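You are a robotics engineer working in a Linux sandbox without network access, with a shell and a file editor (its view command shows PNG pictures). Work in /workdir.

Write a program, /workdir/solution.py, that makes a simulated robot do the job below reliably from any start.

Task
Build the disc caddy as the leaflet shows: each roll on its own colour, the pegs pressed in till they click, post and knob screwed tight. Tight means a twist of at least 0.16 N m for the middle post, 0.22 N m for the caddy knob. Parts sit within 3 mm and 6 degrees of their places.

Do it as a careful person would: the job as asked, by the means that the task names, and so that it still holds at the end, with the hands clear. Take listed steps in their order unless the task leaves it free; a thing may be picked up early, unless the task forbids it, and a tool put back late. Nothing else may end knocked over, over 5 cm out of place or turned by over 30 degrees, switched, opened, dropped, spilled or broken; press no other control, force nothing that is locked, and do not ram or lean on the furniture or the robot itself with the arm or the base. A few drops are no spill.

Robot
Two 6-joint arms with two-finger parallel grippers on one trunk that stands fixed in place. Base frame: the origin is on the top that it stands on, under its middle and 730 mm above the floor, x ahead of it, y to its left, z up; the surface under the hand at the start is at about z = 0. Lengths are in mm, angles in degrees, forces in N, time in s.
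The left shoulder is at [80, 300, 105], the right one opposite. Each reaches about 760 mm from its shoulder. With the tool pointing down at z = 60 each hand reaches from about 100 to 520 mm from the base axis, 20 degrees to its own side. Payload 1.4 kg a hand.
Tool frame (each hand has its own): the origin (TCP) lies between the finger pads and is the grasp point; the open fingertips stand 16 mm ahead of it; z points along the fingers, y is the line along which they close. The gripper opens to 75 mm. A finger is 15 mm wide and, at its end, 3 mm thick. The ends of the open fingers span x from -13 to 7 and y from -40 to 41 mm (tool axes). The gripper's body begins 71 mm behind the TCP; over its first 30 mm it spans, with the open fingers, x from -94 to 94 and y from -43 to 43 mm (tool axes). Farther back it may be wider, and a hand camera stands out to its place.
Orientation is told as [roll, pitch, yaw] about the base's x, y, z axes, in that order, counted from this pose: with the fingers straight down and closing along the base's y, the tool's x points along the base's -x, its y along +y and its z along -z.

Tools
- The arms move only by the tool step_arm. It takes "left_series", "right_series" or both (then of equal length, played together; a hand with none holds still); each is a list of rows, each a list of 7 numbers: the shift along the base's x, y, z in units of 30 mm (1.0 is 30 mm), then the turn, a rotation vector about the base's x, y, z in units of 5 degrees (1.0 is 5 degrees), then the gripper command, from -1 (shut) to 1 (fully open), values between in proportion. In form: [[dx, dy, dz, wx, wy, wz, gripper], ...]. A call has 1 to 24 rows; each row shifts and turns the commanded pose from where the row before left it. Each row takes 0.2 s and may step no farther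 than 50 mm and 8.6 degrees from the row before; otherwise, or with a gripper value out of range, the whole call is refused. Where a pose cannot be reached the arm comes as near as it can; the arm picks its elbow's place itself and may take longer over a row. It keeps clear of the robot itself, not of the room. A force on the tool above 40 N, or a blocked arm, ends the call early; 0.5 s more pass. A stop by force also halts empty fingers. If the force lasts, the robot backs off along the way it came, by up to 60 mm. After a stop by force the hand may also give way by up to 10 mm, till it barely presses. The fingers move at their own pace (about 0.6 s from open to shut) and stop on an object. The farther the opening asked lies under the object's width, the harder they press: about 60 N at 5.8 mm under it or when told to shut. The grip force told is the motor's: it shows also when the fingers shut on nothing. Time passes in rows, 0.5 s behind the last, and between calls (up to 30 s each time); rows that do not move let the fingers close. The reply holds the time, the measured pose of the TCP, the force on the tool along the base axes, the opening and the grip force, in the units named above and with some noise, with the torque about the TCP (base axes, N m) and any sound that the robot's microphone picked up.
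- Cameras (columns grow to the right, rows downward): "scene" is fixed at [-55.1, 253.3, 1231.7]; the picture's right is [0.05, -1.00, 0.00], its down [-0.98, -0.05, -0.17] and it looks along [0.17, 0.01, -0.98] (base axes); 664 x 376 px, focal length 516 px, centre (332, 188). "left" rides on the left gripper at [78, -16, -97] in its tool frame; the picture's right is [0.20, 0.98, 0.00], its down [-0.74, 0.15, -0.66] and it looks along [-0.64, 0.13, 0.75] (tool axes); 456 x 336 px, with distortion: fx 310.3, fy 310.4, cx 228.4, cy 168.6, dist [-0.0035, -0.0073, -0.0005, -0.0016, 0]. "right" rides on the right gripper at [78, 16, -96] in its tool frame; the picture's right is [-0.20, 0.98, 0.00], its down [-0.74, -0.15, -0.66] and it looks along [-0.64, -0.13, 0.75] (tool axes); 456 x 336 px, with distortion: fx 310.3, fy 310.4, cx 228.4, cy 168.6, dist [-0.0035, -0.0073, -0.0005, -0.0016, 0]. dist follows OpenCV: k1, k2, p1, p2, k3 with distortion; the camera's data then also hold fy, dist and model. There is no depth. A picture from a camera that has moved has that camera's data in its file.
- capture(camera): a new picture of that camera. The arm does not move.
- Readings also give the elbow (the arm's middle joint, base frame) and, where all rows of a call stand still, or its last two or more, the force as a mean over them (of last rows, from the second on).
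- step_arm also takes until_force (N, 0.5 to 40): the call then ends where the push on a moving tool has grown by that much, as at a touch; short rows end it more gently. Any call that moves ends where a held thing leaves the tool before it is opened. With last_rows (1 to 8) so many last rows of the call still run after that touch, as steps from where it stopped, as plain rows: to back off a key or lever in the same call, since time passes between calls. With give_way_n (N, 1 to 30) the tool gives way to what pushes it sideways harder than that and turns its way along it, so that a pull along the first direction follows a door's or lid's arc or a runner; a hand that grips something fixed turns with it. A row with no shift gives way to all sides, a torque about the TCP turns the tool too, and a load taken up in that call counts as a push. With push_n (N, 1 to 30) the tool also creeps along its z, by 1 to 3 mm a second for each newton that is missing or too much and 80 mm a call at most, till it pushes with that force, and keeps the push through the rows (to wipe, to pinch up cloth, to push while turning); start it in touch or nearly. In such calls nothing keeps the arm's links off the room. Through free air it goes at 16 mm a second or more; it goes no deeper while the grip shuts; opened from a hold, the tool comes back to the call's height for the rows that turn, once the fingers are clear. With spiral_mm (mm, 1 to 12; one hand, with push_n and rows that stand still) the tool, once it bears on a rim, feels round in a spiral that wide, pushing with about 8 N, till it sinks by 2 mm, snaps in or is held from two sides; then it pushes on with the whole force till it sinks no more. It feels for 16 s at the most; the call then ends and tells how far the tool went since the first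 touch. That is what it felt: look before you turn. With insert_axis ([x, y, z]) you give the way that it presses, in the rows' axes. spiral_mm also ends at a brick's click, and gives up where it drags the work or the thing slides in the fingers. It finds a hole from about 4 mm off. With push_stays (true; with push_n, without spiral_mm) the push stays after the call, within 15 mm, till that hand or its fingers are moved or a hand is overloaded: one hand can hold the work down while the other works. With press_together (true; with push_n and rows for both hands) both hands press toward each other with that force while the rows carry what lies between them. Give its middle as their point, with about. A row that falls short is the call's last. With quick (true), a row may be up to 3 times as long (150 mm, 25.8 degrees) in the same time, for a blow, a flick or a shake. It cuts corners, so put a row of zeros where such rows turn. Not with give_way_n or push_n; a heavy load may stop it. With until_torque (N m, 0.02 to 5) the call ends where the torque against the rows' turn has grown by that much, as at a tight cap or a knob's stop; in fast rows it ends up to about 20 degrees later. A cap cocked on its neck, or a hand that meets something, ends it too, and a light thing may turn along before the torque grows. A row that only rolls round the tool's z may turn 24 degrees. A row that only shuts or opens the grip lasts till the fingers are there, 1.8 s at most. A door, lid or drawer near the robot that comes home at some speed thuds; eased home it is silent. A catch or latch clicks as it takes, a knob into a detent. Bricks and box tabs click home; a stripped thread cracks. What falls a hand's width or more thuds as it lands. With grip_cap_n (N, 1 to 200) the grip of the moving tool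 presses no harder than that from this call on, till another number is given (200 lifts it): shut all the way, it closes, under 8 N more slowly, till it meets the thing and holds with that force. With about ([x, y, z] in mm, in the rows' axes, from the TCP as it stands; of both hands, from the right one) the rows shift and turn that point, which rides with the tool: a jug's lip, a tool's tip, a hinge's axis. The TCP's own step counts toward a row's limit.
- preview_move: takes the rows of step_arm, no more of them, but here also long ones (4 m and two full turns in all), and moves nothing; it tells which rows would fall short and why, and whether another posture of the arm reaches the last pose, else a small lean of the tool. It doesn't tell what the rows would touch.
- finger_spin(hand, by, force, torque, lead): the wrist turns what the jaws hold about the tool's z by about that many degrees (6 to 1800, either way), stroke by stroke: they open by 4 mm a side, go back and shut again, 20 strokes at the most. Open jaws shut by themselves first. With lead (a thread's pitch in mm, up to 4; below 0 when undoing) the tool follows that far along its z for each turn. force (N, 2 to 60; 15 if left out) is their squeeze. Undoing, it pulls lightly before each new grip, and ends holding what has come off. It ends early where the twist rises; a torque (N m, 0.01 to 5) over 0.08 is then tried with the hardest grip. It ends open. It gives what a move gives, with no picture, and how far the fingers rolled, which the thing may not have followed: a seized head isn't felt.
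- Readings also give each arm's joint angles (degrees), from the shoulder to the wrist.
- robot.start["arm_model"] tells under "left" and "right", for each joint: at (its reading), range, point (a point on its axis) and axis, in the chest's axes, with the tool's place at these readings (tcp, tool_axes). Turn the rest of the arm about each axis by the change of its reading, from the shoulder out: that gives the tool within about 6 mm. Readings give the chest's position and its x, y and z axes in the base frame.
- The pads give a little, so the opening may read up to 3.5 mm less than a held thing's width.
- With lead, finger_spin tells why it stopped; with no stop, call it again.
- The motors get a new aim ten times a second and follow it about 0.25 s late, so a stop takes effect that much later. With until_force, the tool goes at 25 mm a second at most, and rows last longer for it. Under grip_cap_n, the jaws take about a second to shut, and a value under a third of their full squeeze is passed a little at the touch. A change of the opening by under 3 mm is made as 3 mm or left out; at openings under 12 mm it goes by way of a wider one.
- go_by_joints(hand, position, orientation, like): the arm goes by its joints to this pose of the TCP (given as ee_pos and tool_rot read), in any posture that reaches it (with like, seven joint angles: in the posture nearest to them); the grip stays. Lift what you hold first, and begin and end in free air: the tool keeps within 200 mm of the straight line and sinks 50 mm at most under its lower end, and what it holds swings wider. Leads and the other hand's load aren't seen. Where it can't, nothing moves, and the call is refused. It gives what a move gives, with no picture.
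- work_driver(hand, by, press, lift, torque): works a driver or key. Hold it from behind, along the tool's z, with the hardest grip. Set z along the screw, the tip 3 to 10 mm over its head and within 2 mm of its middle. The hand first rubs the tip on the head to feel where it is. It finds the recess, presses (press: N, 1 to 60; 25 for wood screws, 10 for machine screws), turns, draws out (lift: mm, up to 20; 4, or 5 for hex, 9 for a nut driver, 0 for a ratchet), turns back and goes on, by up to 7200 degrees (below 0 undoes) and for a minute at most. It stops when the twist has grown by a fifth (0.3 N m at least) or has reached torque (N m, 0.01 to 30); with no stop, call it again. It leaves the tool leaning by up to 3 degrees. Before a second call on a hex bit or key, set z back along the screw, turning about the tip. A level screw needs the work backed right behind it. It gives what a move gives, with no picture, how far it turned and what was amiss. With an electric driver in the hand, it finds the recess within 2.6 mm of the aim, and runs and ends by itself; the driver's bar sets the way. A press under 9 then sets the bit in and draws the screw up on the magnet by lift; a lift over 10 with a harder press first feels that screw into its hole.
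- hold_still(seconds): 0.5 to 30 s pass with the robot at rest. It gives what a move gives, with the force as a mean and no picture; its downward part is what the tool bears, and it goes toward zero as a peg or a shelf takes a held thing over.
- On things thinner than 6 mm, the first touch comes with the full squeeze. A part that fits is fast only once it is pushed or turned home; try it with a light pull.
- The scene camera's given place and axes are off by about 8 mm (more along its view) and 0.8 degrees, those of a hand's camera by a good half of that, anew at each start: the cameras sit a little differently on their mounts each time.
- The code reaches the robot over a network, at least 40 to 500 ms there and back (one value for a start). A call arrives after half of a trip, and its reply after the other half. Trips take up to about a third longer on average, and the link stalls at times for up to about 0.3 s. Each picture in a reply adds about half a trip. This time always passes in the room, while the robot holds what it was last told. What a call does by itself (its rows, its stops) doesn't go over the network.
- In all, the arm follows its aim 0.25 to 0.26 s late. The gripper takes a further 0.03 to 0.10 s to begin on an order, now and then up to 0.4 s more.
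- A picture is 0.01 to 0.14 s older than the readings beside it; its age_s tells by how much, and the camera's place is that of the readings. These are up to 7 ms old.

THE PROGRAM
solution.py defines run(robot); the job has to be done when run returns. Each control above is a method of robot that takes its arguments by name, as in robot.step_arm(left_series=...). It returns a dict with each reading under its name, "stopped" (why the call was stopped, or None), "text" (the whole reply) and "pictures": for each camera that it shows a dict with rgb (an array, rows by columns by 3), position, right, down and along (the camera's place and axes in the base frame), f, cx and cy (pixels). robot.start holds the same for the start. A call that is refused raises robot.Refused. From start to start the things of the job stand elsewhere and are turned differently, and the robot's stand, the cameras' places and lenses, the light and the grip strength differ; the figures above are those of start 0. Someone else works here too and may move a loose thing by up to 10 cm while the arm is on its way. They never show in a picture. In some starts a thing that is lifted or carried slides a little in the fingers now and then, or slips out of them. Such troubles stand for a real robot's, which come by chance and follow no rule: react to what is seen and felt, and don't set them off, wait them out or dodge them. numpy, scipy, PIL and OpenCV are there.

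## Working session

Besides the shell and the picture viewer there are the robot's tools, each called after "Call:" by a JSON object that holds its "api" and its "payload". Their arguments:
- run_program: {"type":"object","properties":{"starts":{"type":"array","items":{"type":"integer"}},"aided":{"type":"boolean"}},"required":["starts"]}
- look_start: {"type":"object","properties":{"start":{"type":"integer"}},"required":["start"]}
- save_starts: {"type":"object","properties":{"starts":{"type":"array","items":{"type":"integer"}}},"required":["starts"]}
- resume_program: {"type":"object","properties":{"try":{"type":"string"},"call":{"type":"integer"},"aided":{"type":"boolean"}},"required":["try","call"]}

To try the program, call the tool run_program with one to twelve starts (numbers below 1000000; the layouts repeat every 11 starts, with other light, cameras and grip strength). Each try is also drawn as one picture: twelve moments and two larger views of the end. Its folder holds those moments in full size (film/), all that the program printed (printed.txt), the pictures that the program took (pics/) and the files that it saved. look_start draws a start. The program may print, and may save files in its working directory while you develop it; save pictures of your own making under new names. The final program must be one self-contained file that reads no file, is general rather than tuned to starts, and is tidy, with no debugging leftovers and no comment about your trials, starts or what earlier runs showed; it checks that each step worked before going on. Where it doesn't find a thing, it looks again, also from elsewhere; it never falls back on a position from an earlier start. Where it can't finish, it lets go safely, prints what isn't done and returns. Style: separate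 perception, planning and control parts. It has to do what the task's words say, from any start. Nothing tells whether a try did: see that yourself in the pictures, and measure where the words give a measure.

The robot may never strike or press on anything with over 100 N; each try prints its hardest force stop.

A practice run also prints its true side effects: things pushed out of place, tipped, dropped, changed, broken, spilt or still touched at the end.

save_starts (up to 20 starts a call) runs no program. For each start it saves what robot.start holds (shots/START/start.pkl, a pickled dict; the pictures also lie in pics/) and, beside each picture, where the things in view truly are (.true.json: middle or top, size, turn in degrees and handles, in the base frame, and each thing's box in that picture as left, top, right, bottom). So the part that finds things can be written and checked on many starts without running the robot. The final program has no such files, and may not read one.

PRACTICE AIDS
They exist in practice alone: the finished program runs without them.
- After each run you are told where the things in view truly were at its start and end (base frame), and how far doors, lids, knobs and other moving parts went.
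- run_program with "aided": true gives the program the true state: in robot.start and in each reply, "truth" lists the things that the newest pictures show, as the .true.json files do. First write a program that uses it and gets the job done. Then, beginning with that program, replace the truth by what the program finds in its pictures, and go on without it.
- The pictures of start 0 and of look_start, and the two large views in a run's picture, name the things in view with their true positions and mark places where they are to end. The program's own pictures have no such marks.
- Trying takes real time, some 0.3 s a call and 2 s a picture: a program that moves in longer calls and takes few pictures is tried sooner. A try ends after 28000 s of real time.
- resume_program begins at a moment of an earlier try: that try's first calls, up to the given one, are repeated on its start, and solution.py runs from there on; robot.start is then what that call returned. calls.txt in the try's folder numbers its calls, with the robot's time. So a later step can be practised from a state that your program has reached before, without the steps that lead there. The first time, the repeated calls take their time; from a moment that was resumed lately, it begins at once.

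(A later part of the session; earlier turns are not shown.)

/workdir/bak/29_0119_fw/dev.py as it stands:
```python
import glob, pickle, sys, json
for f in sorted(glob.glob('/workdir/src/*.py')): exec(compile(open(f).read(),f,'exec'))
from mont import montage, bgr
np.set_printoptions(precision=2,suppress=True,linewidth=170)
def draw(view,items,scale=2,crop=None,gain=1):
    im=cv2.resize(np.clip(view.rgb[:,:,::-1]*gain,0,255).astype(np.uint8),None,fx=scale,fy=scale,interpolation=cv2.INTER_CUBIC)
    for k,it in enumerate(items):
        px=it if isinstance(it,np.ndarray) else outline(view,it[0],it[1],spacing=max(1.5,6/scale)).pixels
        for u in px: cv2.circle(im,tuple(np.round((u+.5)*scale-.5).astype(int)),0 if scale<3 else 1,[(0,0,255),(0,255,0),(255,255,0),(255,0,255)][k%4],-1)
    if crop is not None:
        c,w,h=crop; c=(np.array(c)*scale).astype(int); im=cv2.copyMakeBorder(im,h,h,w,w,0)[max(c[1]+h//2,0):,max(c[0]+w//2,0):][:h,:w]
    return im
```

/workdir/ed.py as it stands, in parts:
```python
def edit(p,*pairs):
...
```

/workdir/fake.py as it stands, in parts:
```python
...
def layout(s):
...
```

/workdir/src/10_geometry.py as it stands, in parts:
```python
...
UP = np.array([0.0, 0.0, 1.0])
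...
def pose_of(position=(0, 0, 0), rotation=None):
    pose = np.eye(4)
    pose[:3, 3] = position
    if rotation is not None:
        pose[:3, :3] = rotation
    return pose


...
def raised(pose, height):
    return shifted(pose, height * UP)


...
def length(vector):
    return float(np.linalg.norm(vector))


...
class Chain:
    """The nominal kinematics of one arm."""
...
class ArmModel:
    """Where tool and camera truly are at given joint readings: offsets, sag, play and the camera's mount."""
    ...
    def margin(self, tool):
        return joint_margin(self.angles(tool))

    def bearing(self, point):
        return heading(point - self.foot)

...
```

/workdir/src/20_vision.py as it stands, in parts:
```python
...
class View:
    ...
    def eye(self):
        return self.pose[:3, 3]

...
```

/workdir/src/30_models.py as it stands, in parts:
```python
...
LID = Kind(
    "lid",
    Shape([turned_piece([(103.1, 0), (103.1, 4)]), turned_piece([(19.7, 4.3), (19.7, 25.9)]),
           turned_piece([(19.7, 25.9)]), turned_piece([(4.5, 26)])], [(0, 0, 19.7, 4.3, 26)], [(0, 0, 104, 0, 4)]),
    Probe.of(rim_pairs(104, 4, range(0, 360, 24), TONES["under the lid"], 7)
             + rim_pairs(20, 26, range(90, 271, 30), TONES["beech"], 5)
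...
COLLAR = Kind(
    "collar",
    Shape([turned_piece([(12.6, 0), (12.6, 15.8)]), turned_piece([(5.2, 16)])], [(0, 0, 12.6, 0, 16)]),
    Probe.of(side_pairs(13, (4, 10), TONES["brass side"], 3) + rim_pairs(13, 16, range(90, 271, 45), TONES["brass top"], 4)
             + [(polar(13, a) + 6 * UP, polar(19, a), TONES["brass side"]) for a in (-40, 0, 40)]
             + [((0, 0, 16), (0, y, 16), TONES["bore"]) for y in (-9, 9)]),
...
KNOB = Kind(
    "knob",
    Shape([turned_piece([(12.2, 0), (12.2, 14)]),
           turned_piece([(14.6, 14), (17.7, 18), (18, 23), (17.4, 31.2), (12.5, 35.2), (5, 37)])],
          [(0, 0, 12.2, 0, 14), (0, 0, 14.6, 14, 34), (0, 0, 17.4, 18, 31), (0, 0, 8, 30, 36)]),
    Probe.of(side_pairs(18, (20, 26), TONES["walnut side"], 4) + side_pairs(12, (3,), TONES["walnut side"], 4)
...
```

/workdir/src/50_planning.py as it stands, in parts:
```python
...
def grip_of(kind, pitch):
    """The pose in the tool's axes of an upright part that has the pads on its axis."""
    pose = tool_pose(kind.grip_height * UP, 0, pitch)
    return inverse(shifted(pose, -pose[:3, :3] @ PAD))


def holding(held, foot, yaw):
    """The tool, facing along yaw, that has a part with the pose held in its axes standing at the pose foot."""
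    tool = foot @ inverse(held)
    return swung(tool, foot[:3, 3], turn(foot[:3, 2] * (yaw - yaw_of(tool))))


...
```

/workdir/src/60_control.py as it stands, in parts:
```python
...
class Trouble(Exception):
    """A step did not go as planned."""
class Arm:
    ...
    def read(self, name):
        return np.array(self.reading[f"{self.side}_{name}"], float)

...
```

```bash
cd /workdir; cat src/20_vision.py; cat devlog.py; cat mk.sh; cat fake.py; cat tmp/f1.txt tmp/f2.txt | grep -v Trouble; ls
```

```text
# ======================================================================================
# Perception: pictures, and fitting the outlines of known shapes to them
# ======================================================================================

FAINT_EDGE = 4.0
EDGE_BIAS = 0.25


def sample(image, pixels):
    """Bilinear look-up of an image at an array of (column, row) pairs."""
    flat = np.asarray(pixels, np.float32).reshape(-1, 2)
    count = len(flat)
    grid = np.pad(flat, ((0, -count % 512 + 512 * (count == 0)), (0, 0))).reshape(-1, 512, 2)
    values = cv2.remap(image, grid, None, cv2.INTER_LINEAR, borderMode=cv2.BORDER_REPLICATE)
    return values.reshape(-1, *image.shape[2:])[:count].reshape(np.shape(pixels)[:-1] + image.shape[2:])


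def told_camera_pose(picture):
    u, _, vt = np.linalg.svd(np.array([picture["right"], picture["down"], picture["along"]]).T)
    return pose_of(picture["position"], u @ vt)


class View:
    """A picture with its camera's lens and pose, and a mask of the pixels that the hand hides."""

    def __init__(self, picture, pose=None):
        self.rgb = np.asarray(picture["rgb"], np.float32)
        self.pose = told_camera_pose(picture) if pose is None else pose
        self.focal = np.array([picture["f"], picture.get("fy", picture["f"])], float)
        self.centre = np.array([picture["cx"], picture["cy"]], float)
        self.distortion = np.asarray(picture.get("dist", np.zeros(5)), float)
        self.hidden = np.zeros(self.rgb.shape[:2], np.uint8)
        self.angles, self.cast = None, np.zeros(3)

    @property
    def eye(self):
        return self.pose[:3, 3]

    def seen_from(self, pose):
        """The same picture, with another pose of its camera and nothing masked."""
        view = copy.copy(self)
        view.pose, view.hidden = pose, np.zeros_like(self.hidden)
        return view

    def tone_image(self):
        logs = np.log(cv2.GaussianBlur(self.rgb, (0, 0), 0.8) + 6)
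        return logs @ np.array([[1 / 3, 1, 0.5], [1 / 3, -1, 0.5], [1 / 3, 0, -1]], np.float32)

    def tones(self, pixels):
        """Log brightness, red over green, and yellow over blue, without the camera's cast."""
        return sample(self.tone_image, pixels) - self.cast

    def hide(self, solids):
        """Mask convex sets of points, such as the pieces of the hand."""
        for points in solids:
            pixels = self.project(points[self.local(points)[:, 2] > 5])
            if len(pixels) >= 3:
                cv2.fillConvexPoly(self.hidden, cv2.convexHull(np.round(pixels).astype(np.int32)), 1)
        self.hidden = cv2.dilate(self.hidden, np.ones((7, 7), np.uint8))

    def local(self, points):
        return (points - self.eye) @ self.pose[:3, :3]

    def project(self, points):
        local = self.local(points)
        depth = np.maximum(local[..., 2], 1.0)
        x, y = np.clip(local[..., 0] / depth, -20, 20), np.clip(local[..., 1] / depth, -20, 20)
        k1, k2, p1, p2, k3 = self.distortion
        r2 = np.minimum(x * x + y * y, 1.5)
        k = 1 + r2 * (k1 + r2 * (k2 + r2 * k3))
        bent = np.stack([x * k + 2 * p1 * x * y + p2 * (r2 + 2 * x * x),
                         y * k + 2 * p2 * x * y + p1 * (r2 + 2 * y * y)], -1)
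        return bent * self.focal + self.centre

    def shows(self, pixels, border=3):
        """Which pixels lie in the picture and are not hidden by the hand."""
        rows, columns = self.hidden.shape
        u, v = pixels[..., 0], pixels[..., 1]
        inside = (u >= border) & (u < columns - border) & (v >= border) & (v < rows - border)
        free = self.hidden[np.clip(v, 0, rows - 1).astype(int), np.clip(u, 0, columns - 1).astype(int)] == 0
        return inside & free

    def pixel_rates(self, points, normals):
        """By how many pixels each point moves along its normal for a millimetre along each axis."""
        local = self.local(points)
        scaled = normals * self.focal / local[:, 2:]
        along = -(scaled * local[:, :2]).sum(1) / local[:, 2]
        return np.c_[scaled, along] @ self.pose[:3, :3].T


def outline(view, shape, pose, others=(), spacing=3.0):
    """The visible points of a shape's outlines: place, pixel, outward normal, expected contrast."""
    found = []
    for index, piece in enumerate(shape.pieces):
        world = carry(pose, piece.points)
        ahead = view.local(world)[:, 2] > 8
        if ahead.sum() < 3:
            continue
        own, pixels = piece.points[ahead], view.project(world[ahead])
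        ring = cv2.convexHull(pixels.astype(np.float32), returnPoints=False).ravel()
        ring = np.r_[ring, ring[0]]
        edges = np.diff(pixels[ring], axis=0)
        run = np.r_[0, np.cumsum(np.linalg.norm(edges, axis=1) + 1e-9)]
        count = int(np.clip(run[-1] / spacing, 8, 400))
        stops = (np.arange(count) + 0.5) * run[-1] / count
        k = np.searchsorted(run, stops) - 1
        share = ((stops - run[k]) / (run[k + 1] - run[k]))[:, None]
        points = own[ring[k]] * (1 - share) + own[ring[k + 1]] * share
        keep = (points[:, 2] >= piece.span[0]) & (points[:, 2] <= piece.span[1])
        normals = unit(edges[k][:, ::-1] * [1, -1])
        found.append(np.c_[points, normals, np.tile(piece.contrast, (count, 1)), np.full(count, index)][keep])
    table = np.vstack(found) if found else np.zeros((0, 9))
    points = carry(pose, table[:, :3])
    pixels = view.project(points)
    keep = view.shows(pixels)
    keep[keep] = ~shape.blocks(pose, points[keep], view.eye, -0.4)
    for other in others:
        keep[keep] = ~other.shape.blocks(other.pose, points[keep], view.eye, 1.5)
    return Outline(points[keep], pixels[keep], table[keep, 3:5], table[keep, 5:8], table[keep, 8].astype(int))


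@dataclass
class Outline:
    points: np.ndarray
    pixels: np.ndarray
    normals: np.ndarray
    contrast: np.ndarray
    piece: np.ndarray


def edge_strength(steps, contrast):
    """The size of colour steps along the expected contrast, or in any colour where none is expected."""
    contrast = contrast.reshape(len(contrast), *[1] * (steps.ndim - 2), 3)
    return np.where(contrast.any(-1), (steps * contrast).sum(-1), np.linalg.norm(steps, axis=-1))


def nearest_edges(view, line, reach):
    """For each outline point, the distance in pixels to the picture's edge, and that edge's strength."""
    offsets = np.arange(-reach - 1.5, reach + 1.51, 0.5)
    across = line.pixels[:, None] + line.normals[:, None] * offsets[:, None]
    along = (line.normals[:, ::-1] * [1, -1])[:, None]
    profile = sum(sample(view.rgb, across + k * along) for k in (-1.5, -0.5, 0.5, 1.5)) / 4
    steps = (profile[:, 4:] - profile[:, :-4] + profile[:, 3:-1] - profile[:, 1:-3]) / 2
    strength, offsets = edge_strength(steps, line.contrast), offsets[2:-2]
    before, middle, after = strength[:, :-2], strength[:, 1:-1], strength[:, 2:]
    peaks = np.where((middle >= before) & (middle >= after) & (middle > 0), middle, 0)
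    best = np.argmax(peaks * np.exp(-0.7 * (offsets[1:-1] / reach) ** 2), axis=1)
    pick = np.arange(len(best)), best
    bend = np.minimum(before[pick] - 2 * middle[pick] + after[pick], -1e-6)
    return offsets[1:-1][best] + 0.25 * (before[pick] - after[pick]) / bend, peaks[pick]


@dataclass
class Fit:
    """A fitted pose, and the share and the number of outline points that agree with the picture."""
    pose: np.ndarray
    support: float
    count: int


def fit_pose(view, shape, pose, spread, others=(), reaches=(6, 4, 3, 2, 2), frame=None, start=None):
    """Fit a shape's pose to the picture's edges.

    spread is the doubt about pose, along and about the axes of frame (or the vertical through its origin)."""
    frame = pose_of(pose[:3, 3]) if frame is None else frame
    basis = np.kron(np.eye(2), frame[:3, :3].T)
    basis[:3, 3:] = frame[:3, :3].T @ np.radians(np.cross(np.eye(3), frame[:3, 3] - pose[:3, 3])).T
    prior = np.diag(np.r_[np.zeros(6), EDGE_BIAS ** -2])
    prior[:6, :6] = basis.T @ np.diag(np.asarray(spread, float) ** -2.0) @ basis
    fit = Fit(pose if start is None else start, 0.0, 0)
    for reach in reaches:
        line = outline(view, shape, fit.pose, others)
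        if len(line.points) < 8:
            return Fit(pose, 0.0, 0)
        gap, strength = nearest_edges(view, line, reach)
        rates = view.pixel_rates(line.points, line.normals)
        rates = np.c_[rates, np.radians(np.cross(line.points - fit.pose[:3, 3], rates)), np.ones(len(gap))]
        trust = np.clip((strength - FAINT_EDGE / 2) / (3 * FAINT_EDGE), 0, 1)
        drift, step = np.r_[difference(fit.pose, pose), 0], np.zeros(7)
        for tolerance in (reach / 2, reach / 3, reach / 4, reach / 4):
            weight = trust / (1 + ((gap - rates @ step) / tolerance) ** 2)
            step = np.linalg.solve(rates.T @ (rates * weight[:, None]) + prior, rates.T @ (weight * gap) - prior @ drift)
        agrees = (abs(gap - rates @ step) < 1.0) & (strength > FAINT_EDGE)
        fit = Fit(nudged(fit.pose, step[:6]), float(agrees.mean()), int(agrees.sum()))
    return fit


@dataclass
class Piece:
    """A convex set of points whose outline shows as an edge, between the heights of span."""
    points: np.ndarray
    contrast: tuple = (0.0, 0.0, 0.0)
    span: tuple = (-np.inf, np.inf)


def turned_piece(profile, centre=(0, 0), **keywords):
    """A body of revolution from (radius, height) pairs."""
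    count = int(12 * math.sqrt(max(radius for radius, _ in profile)))
    angles = np.arange(count) * 2 * np.pi / count
    rings = [np.c_[centre[0] + r * np.cos(angles), centre[1] + r * np.sin(angles), np.full(count, z)]
             for r, z in profile]
    return Piece(np.vstack(rings), **keywords)


@dataclass
class Shape:
    """Outline pieces, and cylinders (x, y, radius, bottom, top) for the solid: opaque ones and open or clear ones."""
    pieces: list
    cylinders: list = field(default_factory=list)
    see_through: list = field(default_factory=list)

    @property
    def bulk(self):
        return np.array(self.cylinders + self.see_through, float)

    def joined(self, members):
        """This shape with others that are fixed to it, given as (shape, place of its foot)."""
        pieces, cylinders = list(self.pieces), list(self.cylinders)
        for shape, place in members:
            x, y, z = place
            pieces += [Piece(piece.points + place, piece.contrast, np.add(piece.span, z)) for piece in shape.pieces]
            cylinders += [np.add(cylinder, (x, y, 0, z, z)) for cylinder in shape.cylinders]
        return Shape(pieces, cylinders, self.see_through)

    def blocks(self, pose, points, eye, grow):
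        """Which points this shape hides from the eye."""
        back = inverse(pose)
        start = carry(back, points)
        ray = carry(back, eye) - start
        rise = np.where(abs(ray[:, 2]) < 1e-6, 1e-6, ray[:, 2])
        flat = np.maximum((ray[:, :2] ** 2).sum(1), 1e-9)
        hidden = np.zeros(len(points), bool)
        for x, y, radius, bottom, top in self.cylinders:
            ends = (np.array([[bottom + 0.3], [top + min(grow, 0.5)]]) - start[:, 2]) / rise
            first, last = np.maximum(ends.min(0), 0), np.minimum(ends.max(0), 1)
            offset = start[:, :2] - [x, y]
            nearest = np.clip(-(offset * ray[:, :2]).sum(1) / flat, first, last)
            distance = np.linalg.norm(offset + nearest[:, None] * ray[:, :2], axis=1)
            hidden |= (last > first) & (distance < radius + grow)
        return hidden




# ---- development log (not part of the final program)
import pickle as _pk, traceback as _tb, time as _time
LOG = []
NOTES = open('notes.txt', 'w')
def note(*a):
    with np.printoptions(precision=2, suppress=True, linewidth=200):
        print(f'[{_Proxy.calls + _Proxy.base} p{_Proxy.pics} t{_Proxy.t:.0f}]', *a, file=NOTES, flush=True)
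class _Proxy:
    calls = 0; pics = 0; t = 0; base = 0
    def __init__(s, r): s._r = r
    def __getattr__(s, n):
        a = getattr(s._r, n)
        if not callable(a) or isinstance(a, type): return a
        def f(**k):
            _Proxy.calls += 1
            r = a(**k); _Proxy.t = r.get('time', _Proxy.t)
            if n == 'capture': _Proxy.pics += 1
            LOG.append(dict(kind=n, n=_Proxy.calls, pic=_Proxy.pics, args=k, r={x: y for x, y in r.items() if x != 'pictures'},
                            meta={c: {x: y for x, y in p.items() if x != 'rgb'} for c, p in (r.get('pictures') or {}).items()}))
            ex = [l for l in r.get('text', '').split('\n') if l and not l.startswith(('left_', 'right_', 'chest', 'time', 'left joints', 'right joints', 'stops so far'))]
            if n != 'capture' and (ex or r.get('stopped')): note('  !', n, ex)
            return r
        return f
_look = Arm.look
def _logged_look(self):
    v = _look(self); v.index = _Proxy.pics
    LOG.append(dict(kind='view', pic=v.index, side=self.side, angles=v.angles, pose=v.pose.copy(), opening=self.opening, mount=self.model.mount, errors=self.model.errors))
    return v
Arm.look = _logged_look
_fit_pose = fit_pose
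def fit_pose(view, shape, pose, *a, **k):
    f = _fit_pose(view, shape, pose, *a, **k)
    names = {id(x.shape): x.name for x in [POST, PEG, LID, COLLAR, KNOB, *ROLLS.values()]}; names[id(BASE_SHAPE)] = 'base'; names[id(RACK_SHAPE)] = 'rack'
    if hasattr(view, 'index'):
        name = names.get(id(shape), 'base' if shape.pieces[0] is BASE_SHAPE.pieces[0] else 'rack')
        LOG.append(dict(kind='fit', pic=view.index, name=name, cam=view.pose.copy(), prior=pose.copy(), pose=f.pose.copy(), support=f.support, count=f.count,
                        px=outline(view, shape, f.pose, a[1] if len(a) > 1 else k.get('others', ()), 4).pixels.astype(np.float16)))
    return f
_run = run
def run(robot):
    t0 = _time.time()
    try: _run(_Proxy(robot))
    except Exception:
        note(_tb.format_exc()); print(_tb.format_exc()[-120:])
        import gc
        for o in gc.get_objects():
            if type(o) is Job: checkpoint(o, 'crash'); break
    finally:
        note('real', _time.time() - t0, 'cpu', _time.process_time())
        _pk.dump((robot.start, LOG), open('log.pkl', 'wb'))
def checkpoint(job, name, **extra):
    arms = [job.builder.arm, job.helper.arm]; robot = job.robot; readings = [a.reading for a in arms]; job.robot = None
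    for a in arms: a.robot = None; a.reading = {k: v for k, v in a.reading.items() if k != 'pictures'}
    class P(_pk.Pickler):
        def persistent_id(s, o): return o.__name__ if isinstance(o, type) and globals().get(o.__name__) is o and o.__module__ == Job.__module__ else None
    with open(f'ck_{name}.pkl', 'wb') as f: P(f).dump((job, extra))
    job.robot = robot
    for a, d in zip(arms, readings): a.robot = robot; a.reading = d
    note('CHECKPOINT', name, 'call', _Proxy.calls + _Proxy.base)
def restore(robot, run, name):
    class U(_pk.Unpickler):
        def persistent_load(s, n): return globals()[n]
    job, extra = U(open(f'/workdir/runs/{run}/ck_{name}.pkl', 'rb')).load()
    kinds = {k.name: k for k in [POST, PEG, LID, COLLAR, KNOB, *ROLLS.values()]}
    for p in job.world.parts: p.kind = kinds[p.kind.name]; p.shape = p.kind.shape
    job.world.base.shape = BASE_SHAPE; job.world.rack.shape = RACK_SHAPE; job.robot = robot
    for a in (job.builder.arm, job.helper.arm): a.robot = robot; a.reading = robot.start
    return job, extra
_Job = Job.__init__
def _job_init(s, robot):
    if not RESUME: _Job(s, robot)
Job.__init__ = _job_init
def resumed(robot, job):
    if not RESUME: return job
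    _Proxy.base = RESUME[2]
    job = restore(robot, *RESUME[:2])[0]
    if job.world.base.pose is not None: Job.survey = lambda s: None
    return job
#!/bin/bash
# usage: mk.sh [RUN CK CALL] [extra.py] -> solution.py with the development log
cd /workdir; cat src/*.py $4 devlog.py > solution.py
if [ -n "$1" ]; then echo "RESUME = ('$1', '$2', $3)" >> solution.py; else echo "RESUME = None" >> solution.py; fi
python -m py_compile solution.py
"""Kinematic stand-in for the robot: true poses instead of pictures; checks reach and clearances along all paths."""
exec(open('/workdir/dev.py').read())
import time
LAY={}
def layout(s):
    T={}
    for f in glob.glob(f'/workdir/shots/{s}/pics/*.true.json'):
        for t in json.load(open(f))['things']: T[(t['name'],*np.round(t['centre'][:2]).tolist())]=t
    g=lambda n:[np.array(t['centre'][:2]) for k,t in T.items() if k[0]==n]
    yaw=[t['yaw'] for k,t in T.items() if k[0]=='caddy base'][0]
    P=np.array(g('guide peg')); ry=[t['yaw'] for k,t in T.items() if k[0]=='guide peg'][0]
    loc=np.c_[P,np.zeros(len(P))]@rot_z(ry); c=rot_z(ry)@[loc[:,0].max()-80,(loc[:,1].max()+loc[:,1].min())/2,0]
    col=g('brass collar')[0]; rolls=g('disc roll')
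    PK={0:((350,84),(227,68)),1:((372,-87),(248,-73)),2:((429,42),(287,11)),8:((316,-195),(261,-208)),9:((400,-290),(230,-280))}
    post,knob=PK.get(s,((col[0]+30,min(col[1],min(r[1] for r in rolls))-70),(270,min(col[1],min(r[1] for r in rolls))-75)))
    return dict(base=standing(g('caddy base')[0],yaw+180),rack=standing(c,ry),rolls=rolls,lid=g('caddy lid')[0],collar=col,post=post,knob=knob)
class Fake:
    class Refused(Exception): pass
    def __init__(s,start):
        s.start=pickle.load(open(f'/workdir/shots/{start}/start.pkl','rb')); s.r={k:v for k,v in s.start.items() if k!='pictures'}; s.t=0; s.job=None; s.worst={}; s.tag=''; s.calls=0; s.turns=0
    def capture(s,camera): s.t+=.5; return s.start
    def step_arm(s,**k):
        side='left' if 'left_series' in k else 'right'; r=dict(s.r); ch=Chain(side); s.calls+=1
        P=pose_of(r[side+'_ee_pos'],Rotation.from_euler('xyz',r[side+'_tool_rot'],degrees=True).as_matrix()@TOOL_DOWN); r['stopped']=r['heard']=None
        w=[x for x in (s.job.builder,s.job.helper) if x.arm.side==side][0]; rows=k[side+'_series']; op=(rows[-1][6]+1)*37.5
        if op==0 and r[side+'_opening']>1: op=r[side+'_opening'] if w.part else s.width(w)
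        for row in rows:
            st=np.array(row[:6])*[30,30,30,5,5,5]
            assert length(st[:3])<50 and length(st[3:])<8.6,st
            P=nudged(P,st); q=ch.inverse(P); m=joint_margin(q); s.low('joint',m)
            if s.job.world.base.pose is not None and st.any():
                near=[p for p in s.job.world.parts if p.pose is not None and not (p.mounted and length(carry(P,PAD)-p.position-p.kind.grip_height*UP)>40) and length((carry(P,PAD)-p.position)[:2])<45]
                pl=w.planner(*near); s.low('hand',pl.clearance(P,hand_points(round(op),7)))
                if w.part is not None and length((carry(P,w.held[:3,3])-w.seat[:3,3])[:2])>15 and carry(P,w.held[:3,3])[2]>25: s.low('load',pl.clearance(P,w.load))
        if 'spiral_mm' in k: P=raised(P,-w.gap); r['heard']='snap'
        if 'until_torque' in k and w.part is None:
            s.turns+=1
            if s.turns%3==0: r['stopped']='torque'
        r[side+'_wrist_torque']=[0,0,.5]; r[side+'_opening']=op
        r[side+'_ee_pos']=P[:3,3].tolist(); r[side+'_tool_rot']=Rotation.from_matrix(P[:3,:3]@TOOL_DOWN).as_euler('xyz',degrees=True).tolist()
        s.t+=len(rows)*.2+.9; s.r=r; return r
    def width(s,w):
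        pad=carry(w.arm.tool,PAD)
        for p in s.job.world.parts:
            if p.pose is not None and length(pad-p.position-p.kind.grip_height*UP)<12: return p.kind.grip_width-1
        return 0
    def low(s,what,v):
        if v<s.worst.get(what,(99,))[0]: s.worst[what]=(round(v,1),s.tag,s.calls)
def patch(L,robot,verbose):
    g=globals()
    def nt(*a):
        if a[0]=='=====': robot.tag=a[1]
        if verbose and a[0] in verbose: print('   ',*a)
    g['note']=nt; g['checkpoint']=lambda *a,**k:None
    g['find_mount']=lambda v,m,o:m
    g['search_base']=lambda *a:(L['base'],1)
    def calibrate(self,centre):
        self.rise(); self.arm.set_jaws(75); v=self.views_from(self.planner().calibration_poses(centre,8)); assert len(v)==8
        if self.world.base.pose is None: self.world.set_base(L['base'])
        self.arm.calibrated=True; return v
    Worker.calibrate=calibrate
    def take_in(w,views):
        if w.rack.pose is None:
            w.set_rack(L['rack'])
            for p,x in zip([*w.rolls.values(),w.post,w.lid,w.collar,w.knob],[*L['rolls'],L['post'],L['lid'],L['collar'],L['knob']]): p.pose=standing(x)
            w.room.leaflet_foot[:]=np.where(abs(w.room.ys-L['base'][1,3]+40)<200,max(L['base'][0,3]+125,420),520); w.footprints=[t.position[:2] for t in w.things()]
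            w.room.leaflet_foot[w.room.ys>L['base'][1,3]+160]=2000
            for x,y,r,_ in w.cylinders(): k=abs(w.room.ys-y)<r+20; w.room.leaflet_foot[k]=np.maximum(w.room.leaflet_foot[k],x+r+15)
    World.take_in=take_in
    World.locate=lambda w,v,p,r=0:p.pose
    World.locate_rack=lambda w,v:True
    World.locate_base=lambda w,v,load=None:w.base.pose
    World.locate_held=lambda w,v,t,p,h:h
    def seated(w,v,p,gap): p.pose=w.base.pose@pose_of(p.seat); return p.pose,np.zeros(6)
    World.locate_seated=seated
def simulate(s,verbose=(),change=None):
    robot=Fake(s); L=layout(s%11)
    if change: change(L)
    patch(L,robot,verbose); t0=time.time(); job=robot.job=Job(robot)
    try: job.build()
    except Trouble as e: print('   gave up',robot.tag,e)
    job.clear_hands(); print(s,'t',round(robot.t),'calls',robot.calls,'cpu',round(time.time()-t0),robot.worst,flush=True); return job
if __name__=='__main__':
    for s in sys.argv[1].split(','): simulate(int(s),sys.argv[2:])
   gave up collar too much trouble with one step
0 t 813 calls 406 cpu 104 {'joint': (1.5, 'blue roll', 111), 'hand': (8.9, 'yellow roll', 181), 'load': (8.2, 'peg', 277)}
1 t 884 calls 428 cpu 108 {'joint': (1.6, 'peg', 301), 'hand': (8.0, 'collar', 379), 'load': (8.1, 'peg', 201)}
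2 t 912 calls 437 cpu 89 {'joint': (1.7, 'peg', 299), 'hand': (7.6, 'blue roll', 111), 'load': (8.2, 'peg', 304)}
   gave up collar too much trouble with one step
3 t 800 calls 397 cpu 111 {'joint': (1.7, 'blue roll', 100), 'hand': (7.1, 'yellow roll', 176), 'load': (8.1, 'peg', 203)}
   gave up collar too much trouble with one step
4 t 802 calls 394 cpu 100 {'joint': (1.5, 'lid', 355), 'hand': (6.5, 'yellow roll', 176), 'load': (8.0, 'peg', 219)}
   gave up collar too much trouble with one step
6 t 817 calls 396 cpu 107 {'joint': (1.8, 'peg', 229), 'hand': (8.3, 'yellow roll', 176), 'load': (7.1, 'peg', 241)}
7 t 886 calls 437 cpu 96 {'joint': (1.6, 'knob', 435), 'hand': (7.4, 'blue roll', 110), 'load': (8.3, 'peg', 200)}
8 t 1024 calls 492 cpu 189 {'joint': (1.7, 'green roll', 127), 'hand': (6.8, 'post', 58), 'load': (8.2, 'peg', 270)}
__pycache__
bak
bk.sh
dev.py
devba.py
devlog.py
ed.py
explib.py
fake.py
m1.py
m2.py
m3.py
m4.py
mk.sh
mont.py
nt.sh
old
pics
runs
shots
show.py
solution.py
src
start0
t10.py
t11.py
t12.py
t13.py
t14.py
t15.py
t16.py
t17.py
t18.py
t19.py
t20.py
t21.py
t22.py
t23.py
t24.py
t25.py
t26.py
t27.py
t28.py
t29.py
t30.py
t31.py
t32.py
t33.py
t34.py
t35.py
t36.py
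t37.py
t38.py
t4.py
t5.py
t6.py
t7.py
t8.py
t9.py
tmp
x1.py
x2.py
x3.py
```

```bash
cd /workdir; cat > t40.py <<'EOF'
exec(open('/workdir/fake.py').read().split("if __name__")[0])
for s in range(11):
    L=layout(s); ch=Chain('left'); m=ArmModel(ch,np.eye(4))
    out=[]
    for kind,z in ((LID,114),(COLLAR,140),(KNOB,156)):
        foot=L['base'][:3,3]+z*UP; row=[]
        for pitch in (16,20,24,28,34,40):
            g=grip_of(kind,pitch)
            row.append(round(max(min(m.margin(raised(holding(g,pose_of(foot),m.bearing(foot)+tw),h)) for h in (0,kind.entry+5)) for tw in (0,-20,20)),1))
        out.append(row)
    print(s,round(length(L['base'][:2,3]-ch.foot[:2])),*out)
EOF
python t40.py; cat tmp/f1.txt tmp/f2.txt | grep -v Trouble | tail -4
```

```text
0 257 [11.1, 15.0, 19.0, 22.9, 28.9, 34.9] [12.2, 16.1, 20.1, 24.0, 29.9, 35.9] [8.5, 12.5, 16.5, 20.6, 26.6, 32.7]
1 213 [9.0, 12.4, 15.7, 19.0, 24.0, 29.0] [10.1, 13.4, 16.7, 20.0, 25.0, 30.0] [6.6, 10.0, 13.4, 16.8, 21.9, 27.0]
2 268 [11.3, 15.4, 19.6, 23.7, 29.9, 36.2] [12.5, 16.6, 20.7, 24.8, 31.0, 37.2] [8.8, 12.9, 17.1, 21.3, 27.6, 33.9]
3 238 [10.4, 14.1, 17.8, 21.5, 27.0, 32.6] [11.5, 15.2, 18.8, 22.5, 28.0, 33.6] [7.9, 11.6, 15.4, 19.1, 24.8, 30.5]
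4 260 [11.2, 15.2, 19.2, 23.2, 29.2, 35.3] [12.3, 16.3, 20.3, 24.3, 30.3, 36.3] [8.6, 12.7, 16.7, 20.8, 26.9, 33.1]
5 242 [10.6, 14.3, 18.0, 21.8, 27.4, 33.1] [11.7, 15.4, 19.1, 22.8, 28.4, 34.1] [8.1, 11.8, 15.6, 19.4, 25.2, 30.9]
6 188 [7.3, 10.2, 13.2, 16.2, 20.7, 25.1] [8.3, 11.3, 14.2, 17.2, 21.6, 26.0] [4.9, 8.0, 11.0, 14.1, 18.7, 23.3]
7 224 [9.7, 13.2, 16.6, 20.1, 25.4, 30.6] [10.8, 14.2, 17.7, 21.2, 26.4, 31.6] [7.2, 10.8, 14.3, 17.9, 23.2, 28.5]
8 267 [11.3, 15.4, 19.5, 23.6, 29.8, 36.1] [12.5, 16.5, 20.6, 24.7, 30.9, 37.1] [8.8, 12.9, 17.1, 21.2, 27.5, 33.8]
9 323 [11.0, 16.0, 21.0, 26.0, 33.4, 39.5] [12.3, 17.2, 22.2, 27.1, 34.5, 40.1] [8.3, 13.4, 18.4, 23.4, 30.9, 38.0]
10 240 [10.5, 14.2, 17.9, 21.6, 27.2, 32.8] [11.6, 15.3, 19.0, 22.7, 28.2, 33.8] [8.0, 11.7, 15.5, 19.3, 25.0, 30.7]
   gave up collar too much trouble with one step
6 t 817 calls 396 cpu 107 {'joint': (1.8, 'peg', 229), 'hand': (8.3, 'yellow roll', 176), 'load': (7.1, 'peg', 241)}
7 t 886 calls 437 cpu 96 {'joint': (1.6, 'knob', 435), 'hand': (7.4, 'blue roll', 110), 'load': (8.3, 'peg', 200)}
8 t 1024 calls 492 cpu 189 {'joint': (1.7, 'green roll', 127), 'hand': (6.8, 'post', 58), 'load': (8.2, 'peg', 270)}
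```

```bash
cd /workdir; cat ed.py; cat nt.sh; python - <<'EOF'
from ed import edit
edit('50',('''        """How good it is to hold a part so at a place and to move it straight up by rise; below 0 if it cannot be."""''','''        """How good it is to hold a part so at a place and to move it straight up by rise; below 0 by what it lacks."""'''),
('''        if margin < 0:
            return -1.0
''','''        if margin < 0:
            return margin - 2
'''),('''        if clearance < 0:
            return -1.0
''','''        if clearance < 0:
            return clearance
'''))
edit('70',('''        if merit < 0:
            raise Trouble(f"the {kind.name} cannot be brought''','''        if merit < -1.5:
            raise Trouble(f"the {kind.name} cannot be brought'''))
edit('30',('''    11, 25, 200,''','''    12, 25, 200,'''))
EOF
./mk.sh; cat tmp/f1.txt tmp/f2.txt | grep -v Trouble | tail -4
```

```text
def edit(p,*pairs):
    p='/workdir/src/'+p if not p.startswith('/') else p
    import glob; p=glob.glob(p+'*')[0]
    s=open(p).read()
    for a,b in pairs:
        assert s.count(a)==1,(p,a,s.count(a))
        s=s.replace(a,b)
    open(p,'w').write(s)
#!/bin/bash
# nt.sh RUN pattern [width]
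grep -v settle runs/$1/notes.txt | grep -E "$2" | cut -c1-${3:-170}
   gave up collar too much trouble with one step
6 t 817 calls 396 cpu 107 {'joint': (1.8, 'peg', 229), 'hand': (8.3, 'yellow roll', 176), 'load': (7.1, 'peg', 241)}
7 t 886 calls 437 cpu 96 {'joint': (1.6, 'knob', 435), 'hand': (7.4, 'blue roll', 110), 'load': (8.3, 'peg', 200)}
8 t 1024 calls 492 cpu 189 {'joint': (1.7, 'green roll', 127), 'hand': (6.8, 'post', 58), 'load': (8.2, 'peg', 270)}
```

Call:
{"api": "run_program", "payload": {"starts": [0,1,3,4,5,6]}}

```text
start 0: the program ran to its end; ended at 1519 s after 764 calls; force stops 0; side effects: none; picture: runs/030_start0/film.png
truly, at the start (base frame, mm): caddy base middle [283.0, 427.0, 18.0], turned -92.0 degrees; disc roll middle [227.0, 147.0, 24.0], turned 96.0 degrees; disc roll middle [172.0, 244.0, 24.0], turned 96.0 degrees; disc roll middle [243.0, 248.0, 24.0], turned 85.0 degrees; disc roll middle [114.0, 126.0, 24.0], turned 86.0 degrees; disc roll middle [351.0, 251.0, 24.0], turned 100.0 degrees; caddy lid middle [321.0, 715.0, 13.0], turned 97.0 degrees; brass collar middle [365.0, 179.0, 8.0], turned 81.0 degrees; guide peg middle [72.0, 715.0, 48.0], turned 90.0 degrees; guide peg middle [72.0, 675.0, 48.0], turned 90.0 degrees; guide peg middle [72.0, 635.0, 48.0], turned 90.0 degrees; guide peg middle [72.0, 595.0, 48.0], turned 90.0 degrees; guide peg middle [72.0, 555.0, 48.0], turned 90.0 degrees; guide peg middle [120.0, 715.0, 48.0], turned 90.0 degrees; guide peg middle [120.0, 675.0, 48.0], turned 90.0 degrees; guide peg middle [120.0, 635.0, 48.0], turned 90.0 degrees
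truly, at the end (base frame, mm): caddy base middle [283.0, 427.0, 18.0], turned -92.0 degrees; disc roll middle [225.0, 431.0, 46.0], turned 142.0 degrees; disc roll middle [262.0, 374.0, 46.0], turned 7.0 degrees; disc roll middle [330.0, 390.0, 46.0], turned 99.0 degrees; disc roll middle [332.0, 458.0, 46.0], turned -125.0 degrees; disc roll middle [267.0, 482.0, 46.0], turned -104.0 degrees; caddy lid middle [283.0, 426.0, 127.0], turned 68.0 degrees; brass collar middle [283.0, 426.0, 148.0], turned 138.0 degrees; guide peg middle [365.0, 393.0, 64.0], turned 117.0 degrees; guide peg middle [276.0, 339.0, 64.0], turned 6.0 degrees; guide peg middle [197.0, 406.0, 65.0], turned 59.0 degrees; guide peg middle [237.0, 502.0, 65.0], turned 46.0 degrees; guide peg middle [340.0, 494.0, 65.0], turned 19.0 degrees; guide peg middle [334.0, 355.0, 64.0], turned 114.0 degrees; guide peg middle [231.0, 356.0, 64.0], turned 7.0 degrees; guide peg middle [199.0, 455.0, 64.0], turned 49.0 degrees
The caddy is built.

start 1: the program ran to its end; ended at 974 s after 525 calls; force stops 1, the hardest at 41 N; side effects: caddy peg is still touched; picture: runs/030_start1/film.png
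truly, at the start (base frame, mm): caddy base middle [271.0, 271.0, 18.0], turned -95.0 degrees; disc roll middle [274.0, -3.0, 24.0], turned 86.0 degrees; disc roll middle [100.0, 146.0, 24.0], turned 88.0 degrees; disc roll middle [259.0, 116.0, 24.0], turned 91.0 degrees; disc roll middle [122.0, 42.0, 24.0], turned 100.0 degrees; disc roll middle [364.0, 59.0, 24.0], turned 64.0 degrees; caddy lid middle [434.0, 539.0, 13.0], turned 82.0 degrees; brass collar middle [376.0, -11.0, 8.0], turned 64.0 degrees; guide peg middle [171.0, 600.0, 48.0], turned 96.0 degrees; guide peg middle [175.0, 561.0, 48.0], turned 96.0 degrees; guide peg middle [179.0, 521.0, 48.0], turned 96.0 degrees; guide peg middle [183.0, 481.0, 48.0], turned 96.0 degrees; guide peg middle [187.0, 441.0, 48.0], turned 96.0 degrees; guide peg middle [219.0, 605.0, 48.0], turned 96.0 degrees; guide peg middle [223.0, 565.0, 48.0], turned 96.0 degrees; guide peg middle [227.0, 526.0, 48.0], turned 96.0 degrees
truly, at the end (base frame, mm): caddy base middle [270.0, 271.0, 18.0], turned -95.0 degrees; disc roll middle [212.0, 276.0, 46.0], turned 7.0 degrees; disc roll middle [255.0, 219.0, 52.0], turned 8.0 degrees; disc roll middle [313.0, 233.0, 46.0], turned 129.0 degrees; caddy lid middle [434.0, 539.0, 13.0], turned 82.0 degrees; brass collar middle [376.0, -11.0, 8.0], turned 64.0 degrees; guide peg middle [171.0, 600.0, 48.0], turned 96.0 degrees; guide peg middle [218.0, 220.0, 273.0], turned -113.0 degrees; guide peg middle [184.0, 255.0, 64.0], turned -55.0 degrees; guide peg middle [219.0, 605.0, 48.0], turned 96.0 degrees; guide peg middle [213.0, 204.0, 65.0], turned 7.0 degrees; caddy knob middle [248.0, -73.0, 19.0], turned 87.0 degrees; blossom disc middle [248.0, -188.0, 35.0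], turned -90.0 degrees; blossom disc middle [229.0, -288.0, 35.0], turned -90.0 degrees; blossom disc middle [286.0, -188.0, 35.0], turned -90.0 degrees; blossom disc middle [267.0, -288.0, 35.0], turned -90.0 degrees
Trouble: the peg did not click
Trouble: the peg did not click
Trouble: the peg is not seen in the fingers
Trouble: the peg is not seen in the fingers
Trouble: the peg is not seen in the fingers
Trouble: the peg is not seen in the fingers
Giving up: too much trouble with one step
Trouble: the peg is not seen in the fingers
Not done: peg, peg, peg, lid, collar, knob

start 3: the program ran to its end; ended at 1186 s after 750 calls; force stops 0; side effects: none; picture: runs/030_start3/film.png
truly, at the start (base frame, mm): caddy base middle [297.0, 276.0, 18.0], turned -91.0 degrees; disc roll middle [321.0, 17.0, 24.0], turned 86.0 degrees; disc roll middle [115.0, 109.0, 24.0], turned 126.0 degrees; disc roll middle [290.0, 112.0, 24.0], turned 83.0 degrees; disc roll middle [209.0, 62.0, 24.0], turned 102.0 degrees; disc roll middle [372.0, 121.0, 24.0], turned 73.0 degrees; caddy lid middle [401.0, 532.0, 13.0], turned 95.0 degrees; brass collar middle [393.0, 35.0, 8.0], turned 101.0 degrees; guide peg middle [146.0, 588.0, 48.0], turned 95.0 degrees; guide peg middle [149.0, 548.0, 48.0], turned 95.0 degrees; guide peg middle [153.0, 508.0, 48.0], turned 95.0 degrees; guide peg middle [156.0, 468.0, 48.0], turned 95.0 degrees; guide peg middle [160.0, 429.0, 48.0], turned 95.0 degrees; guide peg middle [194.0, 592.0, 48.0], turned 95.0 degrees; guide peg middle [197.0, 552.0, 48.0], turned 95.0 degrees; guide peg middle [201.0, 512.0, 48.0], turned 95.0 degrees
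truly, at the end (base frame, mm): caddy base middle [297.0, 276.0, 18.0], turned -91.0 degrees; disc roll middle [239.0, 278.0, 46.0], turned 7.0 degrees; disc roll middle [277.0, 222.0, 46.0], turned 137.0 degrees; disc roll middle [343.0, 241.0, 46.0], turned 121.0 degrees; disc roll middle [344.0, 308.0, 46.0], turned 154.0 degrees; disc roll middle [281.0, 331.0, 46.0], turned 173.0 degrees; caddy lid middle [296.0, 276.0, 127.0], turned 53.0 degrees; brass collar middle [296.0, 276.0, 148.0], turned 135.0 degrees; guide peg middle [379.0, 244.0, 64.0], turned 20.0 degrees; guide peg middle [292.0, 188.0, 64.0], turned -23.0 degrees; guide peg middle [211.0, 254.0, 64.0], turned -49.0 degrees; guide peg middle [349.0, 206.0, 64.0], turned 10.0 degrees; guide peg middle [245.0, 204.0, 64.0], turned 9.0 degrees; guide peg middle [380.0, 304.0, 64.0], turned -1.0 degrees; middle post middle [297.0, 276.0, 94.0], turned -164.0 degrees; caddy knob middle [224.0, -89.0, 19.0], turned 112.0 degrees
Trouble: the peg did not click
Trouble: the peg did not click
Trouble: the fingers did not get the knob
Trouble: the fingers did not get the knob
Trouble: the fingers did not get the knob
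Trouble: the fingers did not get the knob
Trouble: the fingers did not get the knob
Trouble: the fingers did not get the knob
Giving up: too much trouble with one step
Not done: knob

start 4: the program ran to its end; ended at 874 s after 491 calls; force stops 1, the hardest at 44 N; side effects: caddy peg is still touched; picture: runs/030_start4/film.png
truly, at the start (base frame, mm): caddy base middle [318.0, 265.0, 18.0], turned -88.0 degrees; disc roll middle [307.0, -5.0, 24.0], turned 89.0 degrees; disc roll middle [124.0, 135.0, 24.0], turned 84.0 degrees; disc roll middle [205.0, 107.0, 24.0], turned 104.0 degrees; disc roll middle [221.0, -4.0, 24.0], turned 100.0 degrees; disc roll middle [295.0, 74.0, 24.0], turned 96.0 degrees; caddy lid middle [432.0, 516.0, 13.0], turned 93.0 degrees; brass collar middle [397.0, 6.0, 8.0], turned 122.0 degrees; guide peg middle [171.0, 592.0, 48.0], turned 66.0 degrees; guide peg middle [155.0, 556.0, 48.0], turned 66.0 degrees; guide peg middle [138.0, 519.0, 48.0], turned 66.0 degrees; guide peg middle [122.0, 483.0, 48.0], turned 66.0 degrees; guide peg middle [105.0, 447.0, 48.0], turned 66.0 degrees; guide peg middle [215.0, 573.0, 48.0], turned 66.0 degrees; guide peg middle [199.0, 536.0, 48.0], turned 66.0 degrees; guide peg middle [182.0, 500.0, 48.0], turned 66.0 degrees
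truly, at the end (base frame, mm): caddy base middle [318.0, 265.0, 18.0], turned -88.0 degrees; disc roll middle [260.0, 264.0, 46.0], turned 16.0 degrees; disc roll middle [303.0, 209.0, 46.0], turned 67.0 degrees; disc roll middle [365.0, 232.0, 46.0], turned 163.0 degrees; disc roll middle [362.0, 300.0, 46.0], turned 161.0 degrees; disc roll middle [298.0, 319.0, 46.0], turned -147.0 degrees; caddy lid middle [432.0, 516.0, 13.0], turned 93.0 degrees; brass collar middle [397.0, 6.0, 8.0], turned 122.0 degrees; guide peg middle [172.0, 591.0, 48.0], turned 67.0 degrees; guide peg middle [156.0, 555.0, 48.0], turned 67.0 degrees; guide peg middle [253.0, 213.0, 262.0], turned 125.0 degrees; guide peg middle [265.0, 336.0, 64.0], turned -3.0 degrees; guide peg middle [369.0, 336.0, 64.0], turned -77.0 degrees; guide peg middle [216.0, 572.0, 48.0], turned 67.0 degrees; guide peg middle [200.0, 535.0, 48.0], turned 67.0 degrees; guide peg middle [232.0, 286.0, 64.0], turned -54.0 degrees
Trouble: the peg is not where it was
Trouble: the peg did not click
Trouble: the peg is not seen in the fingers
Trouble: the peg did not click
Trouble: the peg is not seen in the fingers
Trouble: the peg is not seen in the fingers
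Giving up: too much trouble with one step
Trouble: the peg is not seen in the fingers
Not done: peg, peg, peg, peg, peg, lid, collar, knob

start 5: the program ran to its end; ended at 710 s after 382 calls; force stops 0; side effects: caddy peg is still touched; picture: runs/030_start5/film.png
truly, at the start (base frame, mm): caddy base middle [298.0, 257.0, 18.0], turned -81.0 degrees; disc roll middle [337.0, -38.0, 24.0], turned 119.0 degrees; disc roll middle [122.0, 160.0, 24.0], turned 117.0 degrees; disc roll middle [252.0, 74.0, 24.0], turned 88.0 degrees; disc roll middle [156.0, 62.0, 24.0], turned 56.0 degrees; disc roll middle [370.0, 69.0, 24.0], turned 111.0 degrees; caddy lid middle [414.0, 531.0, 13.0], turned 82.0 degrees; brass collar middle [436.0, 86.0, 8.0], turned 100.0 degrees; guide peg middle [184.0, 581.0, 48.0], turned 58.0 degrees; guide peg middle [163.0, 548.0, 48.0], turned 58.0 degrees; guide peg middle [141.0, 514.0, 48.0], turned 58.0 degrees; guide peg middle [120.0, 480.0, 48.0], turned 58.0 degrees; guide peg middle [98.0, 447.0, 48.0], turned 58.0 degrees; guide peg middle [225.0, 556.0, 48.0], turned 58.0 degrees; guide peg middle [203.0, 522.0, 48.0], turned 58.0 degrees; guide peg middle [182.0, 488.0, 48.0], turned 58.0 degrees
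truly, at the end (base frame, mm): caddy base middle [298.0, 257.0, 18.0], turned -81.0 degrees; disc roll middle [240.0, 248.0, 46.0], turned -36.0 degrees; disc roll middle [290.0, 199.0, 46.0], turned 89.0 degrees; disc roll middle [350.0, 231.0, 46.0], turned 144.0 degrees; disc roll middle [271.0, 308.0, 46.0], turned 90.0 degrees; caddy lid middle [414.0, 531.0, 13.0], turned 82.0 degrees; brass collar middle [436.0, 86.0, 8.0], turned 100.0 degrees; guide peg middle [184.0, 581.0, 48.0], turned 58.0 degrees; guide peg middle [209.0, 231.0, 267.0], turned -112.0 degrees; guide peg middle [374.0, 300.0, 64.0], turned 91.0 degrees; middle post middle [298.0, 257.0, 94.0], turned 174.0 degrees; caddy knob middle [176.0, -55.0, 19.0], turned 89.0 degrees; blossom disc middle [248.0, -188.0, 35.0], turned -90.0 degrees; blossom disc middle [286.0, -188.0, 35.0], turned -90.0 degrees; blossom disc middle [229.0, -288.0, 35.0], turned -90.0 degrees; blossom disc middle [324.0, -188.0, 35.0], turned -90.0 degrees
Trouble: the peg did not click
Trouble: the peg is not seen in the fingers
Trouble: the peg is not seen in the fingers
Trouble: the peg is not seen in the fingers
Trouble: the peg is not seen in the fingers
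Trouble: the peg did not click
Giving up: too much trouble with one step
Trouble: the peg is not seen in the fingers
Not done: peg, peg, peg, peg, peg, peg, peg, peg, peg, lid, collar, knob

start 6: the program ran to its end; ended at 1373 s after 787 calls; force stops 0; side effects: none; picture: runs/030_start6/film.png
truly, at the start (base frame, mm): caddy base middle [248.0, 312.0, 18.0], turned -97.0 degrees; disc roll middle [270.0, 44.0, 24.0], turned 84.0 degrees; disc roll middle [156.0, 136.0, 24.0], turned 78.0 degrees; disc roll middle [254.0, 148.0, 24.0], turned 94.0 degrees; disc roll middle [190.0, 52.0, 24.0], turned 84.0 degrees; disc roll middle [374.0, 140.0, 24.0], turned 101.0 degrees; caddy lid middle [385.0, 576.0, 13.0], turned 86.0 degrees; brass collar middle [352.0, 52.0, 8.0], turned 107.0 degrees; guide peg middle [95.0, 658.0, 48.0], turned 104.0 degrees; guide peg middle [105.0, 619.0, 48.0], turned 104.0 degrees; guide peg middle [114.0, 581.0, 48.0], turned 104.0 degrees; guide peg middle [124.0, 542.0, 48.0], turned 104.0 degrees; guide peg middle [134.0, 503.0, 48.0], turned 104.0 degrees; guide peg middle [141.0, 670.0, 48.0], turned 104.0 degrees; guide peg middle [151.0, 631.0, 48.0], turned 104.0 degrees; guide peg middle [161.0, 592.0, 48.0], turned 104.0 degrees
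truly, at the end (base frame, mm): caddy base middle [248.0, 312.0, 18.0], turned -97.0 degrees; disc roll middle [192.0, 319.0, 46.0], turned -104.0 degrees; disc roll middle [224.0, 259.0, 46.0], turned 63.0 degrees; disc roll middle [290.0, 272.0, 46.0], turned 125.0 degrees; disc roll middle [299.0, 339.0, 46.0], turned 136.0 degrees; disc roll middle [238.0, 368.0, 46.0], turned -97.0 degrees; caddy lid middle [249.0, 312.0, 127.0], turned 49.0 degrees; brass collar middle [248.0, 312.0, 148.0], turned 152.0 degrees; guide peg middle [326.0, 272.0, 65.0], turned 43.0 degrees; guide peg middle [234.0, 225.0, 64.0], turned -22.0 degrees; guide peg middle [161.0, 298.0, 65.0], turned 65.0 degrees; guide peg middle [208.0, 391.0, 65.0], turned 31.0 degrees; guide peg middle [293.0, 236.0, 64.0], turned 44.0 degrees; guide peg middle [190.0, 245.0, 64.0], turned 4.0 degrees; guide peg middle [167.0, 346.0, 64.0], turned 57.0 degrees; guide peg middle [256.0, 400.0, 64.0], turned 2.0 degrees
Trouble: the peg is not where it was
Trouble: the rack is not where it was
Trouble: stopped on the way down: stopped in row 3 (left hand): the arm was blocked; the commanded pose is now the measured one
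The caddy is built.
```

```bash
cd /workdir; cat tmp/f1.txt tmp/f2.txt | grep -v Trouble | tail -14; ls runs | tail -8
```

```text
2 t 912 calls 437 cpu 89 {'joint': (1.7, 'peg', 299), 'hand': (7.6, 'blue roll', 111), 'load': (8.2, 'peg', 304)}
   gave up collar too much trouble with one step
3 t 800 calls 397 cpu 111 {'joint': (1.7, 'blue roll', 100), 'hand': (7.1, 'yellow roll', 176), 'load': (8.1, 'peg', 203)}
   gave up collar too much trouble with one step
4 t 802 calls 394 cpu 100 {'joint': (1.5, 'lid', 355), 'hand': (6.5, 'yellow roll', 176), 'load': (8.0, 'peg', 219)}
   gave up post too much trouble with one step
5 t 205 calls 89 cpu 235 {'joint': (1.8, '', 1), 'hand': (25.0, 'post', 39)}
   gave up collar too much trouble with one step
6 t 817 calls 396 cpu 107 {'joint': (1.8, 'peg', 229), 'hand': (8.3, 'yellow roll', 176), 'load': (7.1, 'peg', 241)}
7 t 886 calls 437 cpu 96 {'joint': (1.6, 'knob', 435), 'hand': (7.4, 'blue roll', 110), 'load': (8.3, 'peg', 200)}
8 t 1024 calls 492 cpu 189 {'joint': (1.7, 'green roll', 127), 'hand': (6.8, 'post', 58), 'load': (8.2, 'peg', 270)}
   gave up knob too much trouble with one step
9 t 977 calls 463 cpu 784 {'joint': (1.6, 'peg', 358), 'hand': (7.5, 'green roll', 186), 'load': (8.1, 'peg', 374)}
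10 t 886 calls 434 cpu 160 {'joint': (1.8, 'peg', 319), 'hand': (7.9, 'collar', 384), 'load': (8.1, 'peg', 184)}
028_start2
029_start2
030_start0
030_start1
030_start3
030_start4
030_start5
030_start6
```

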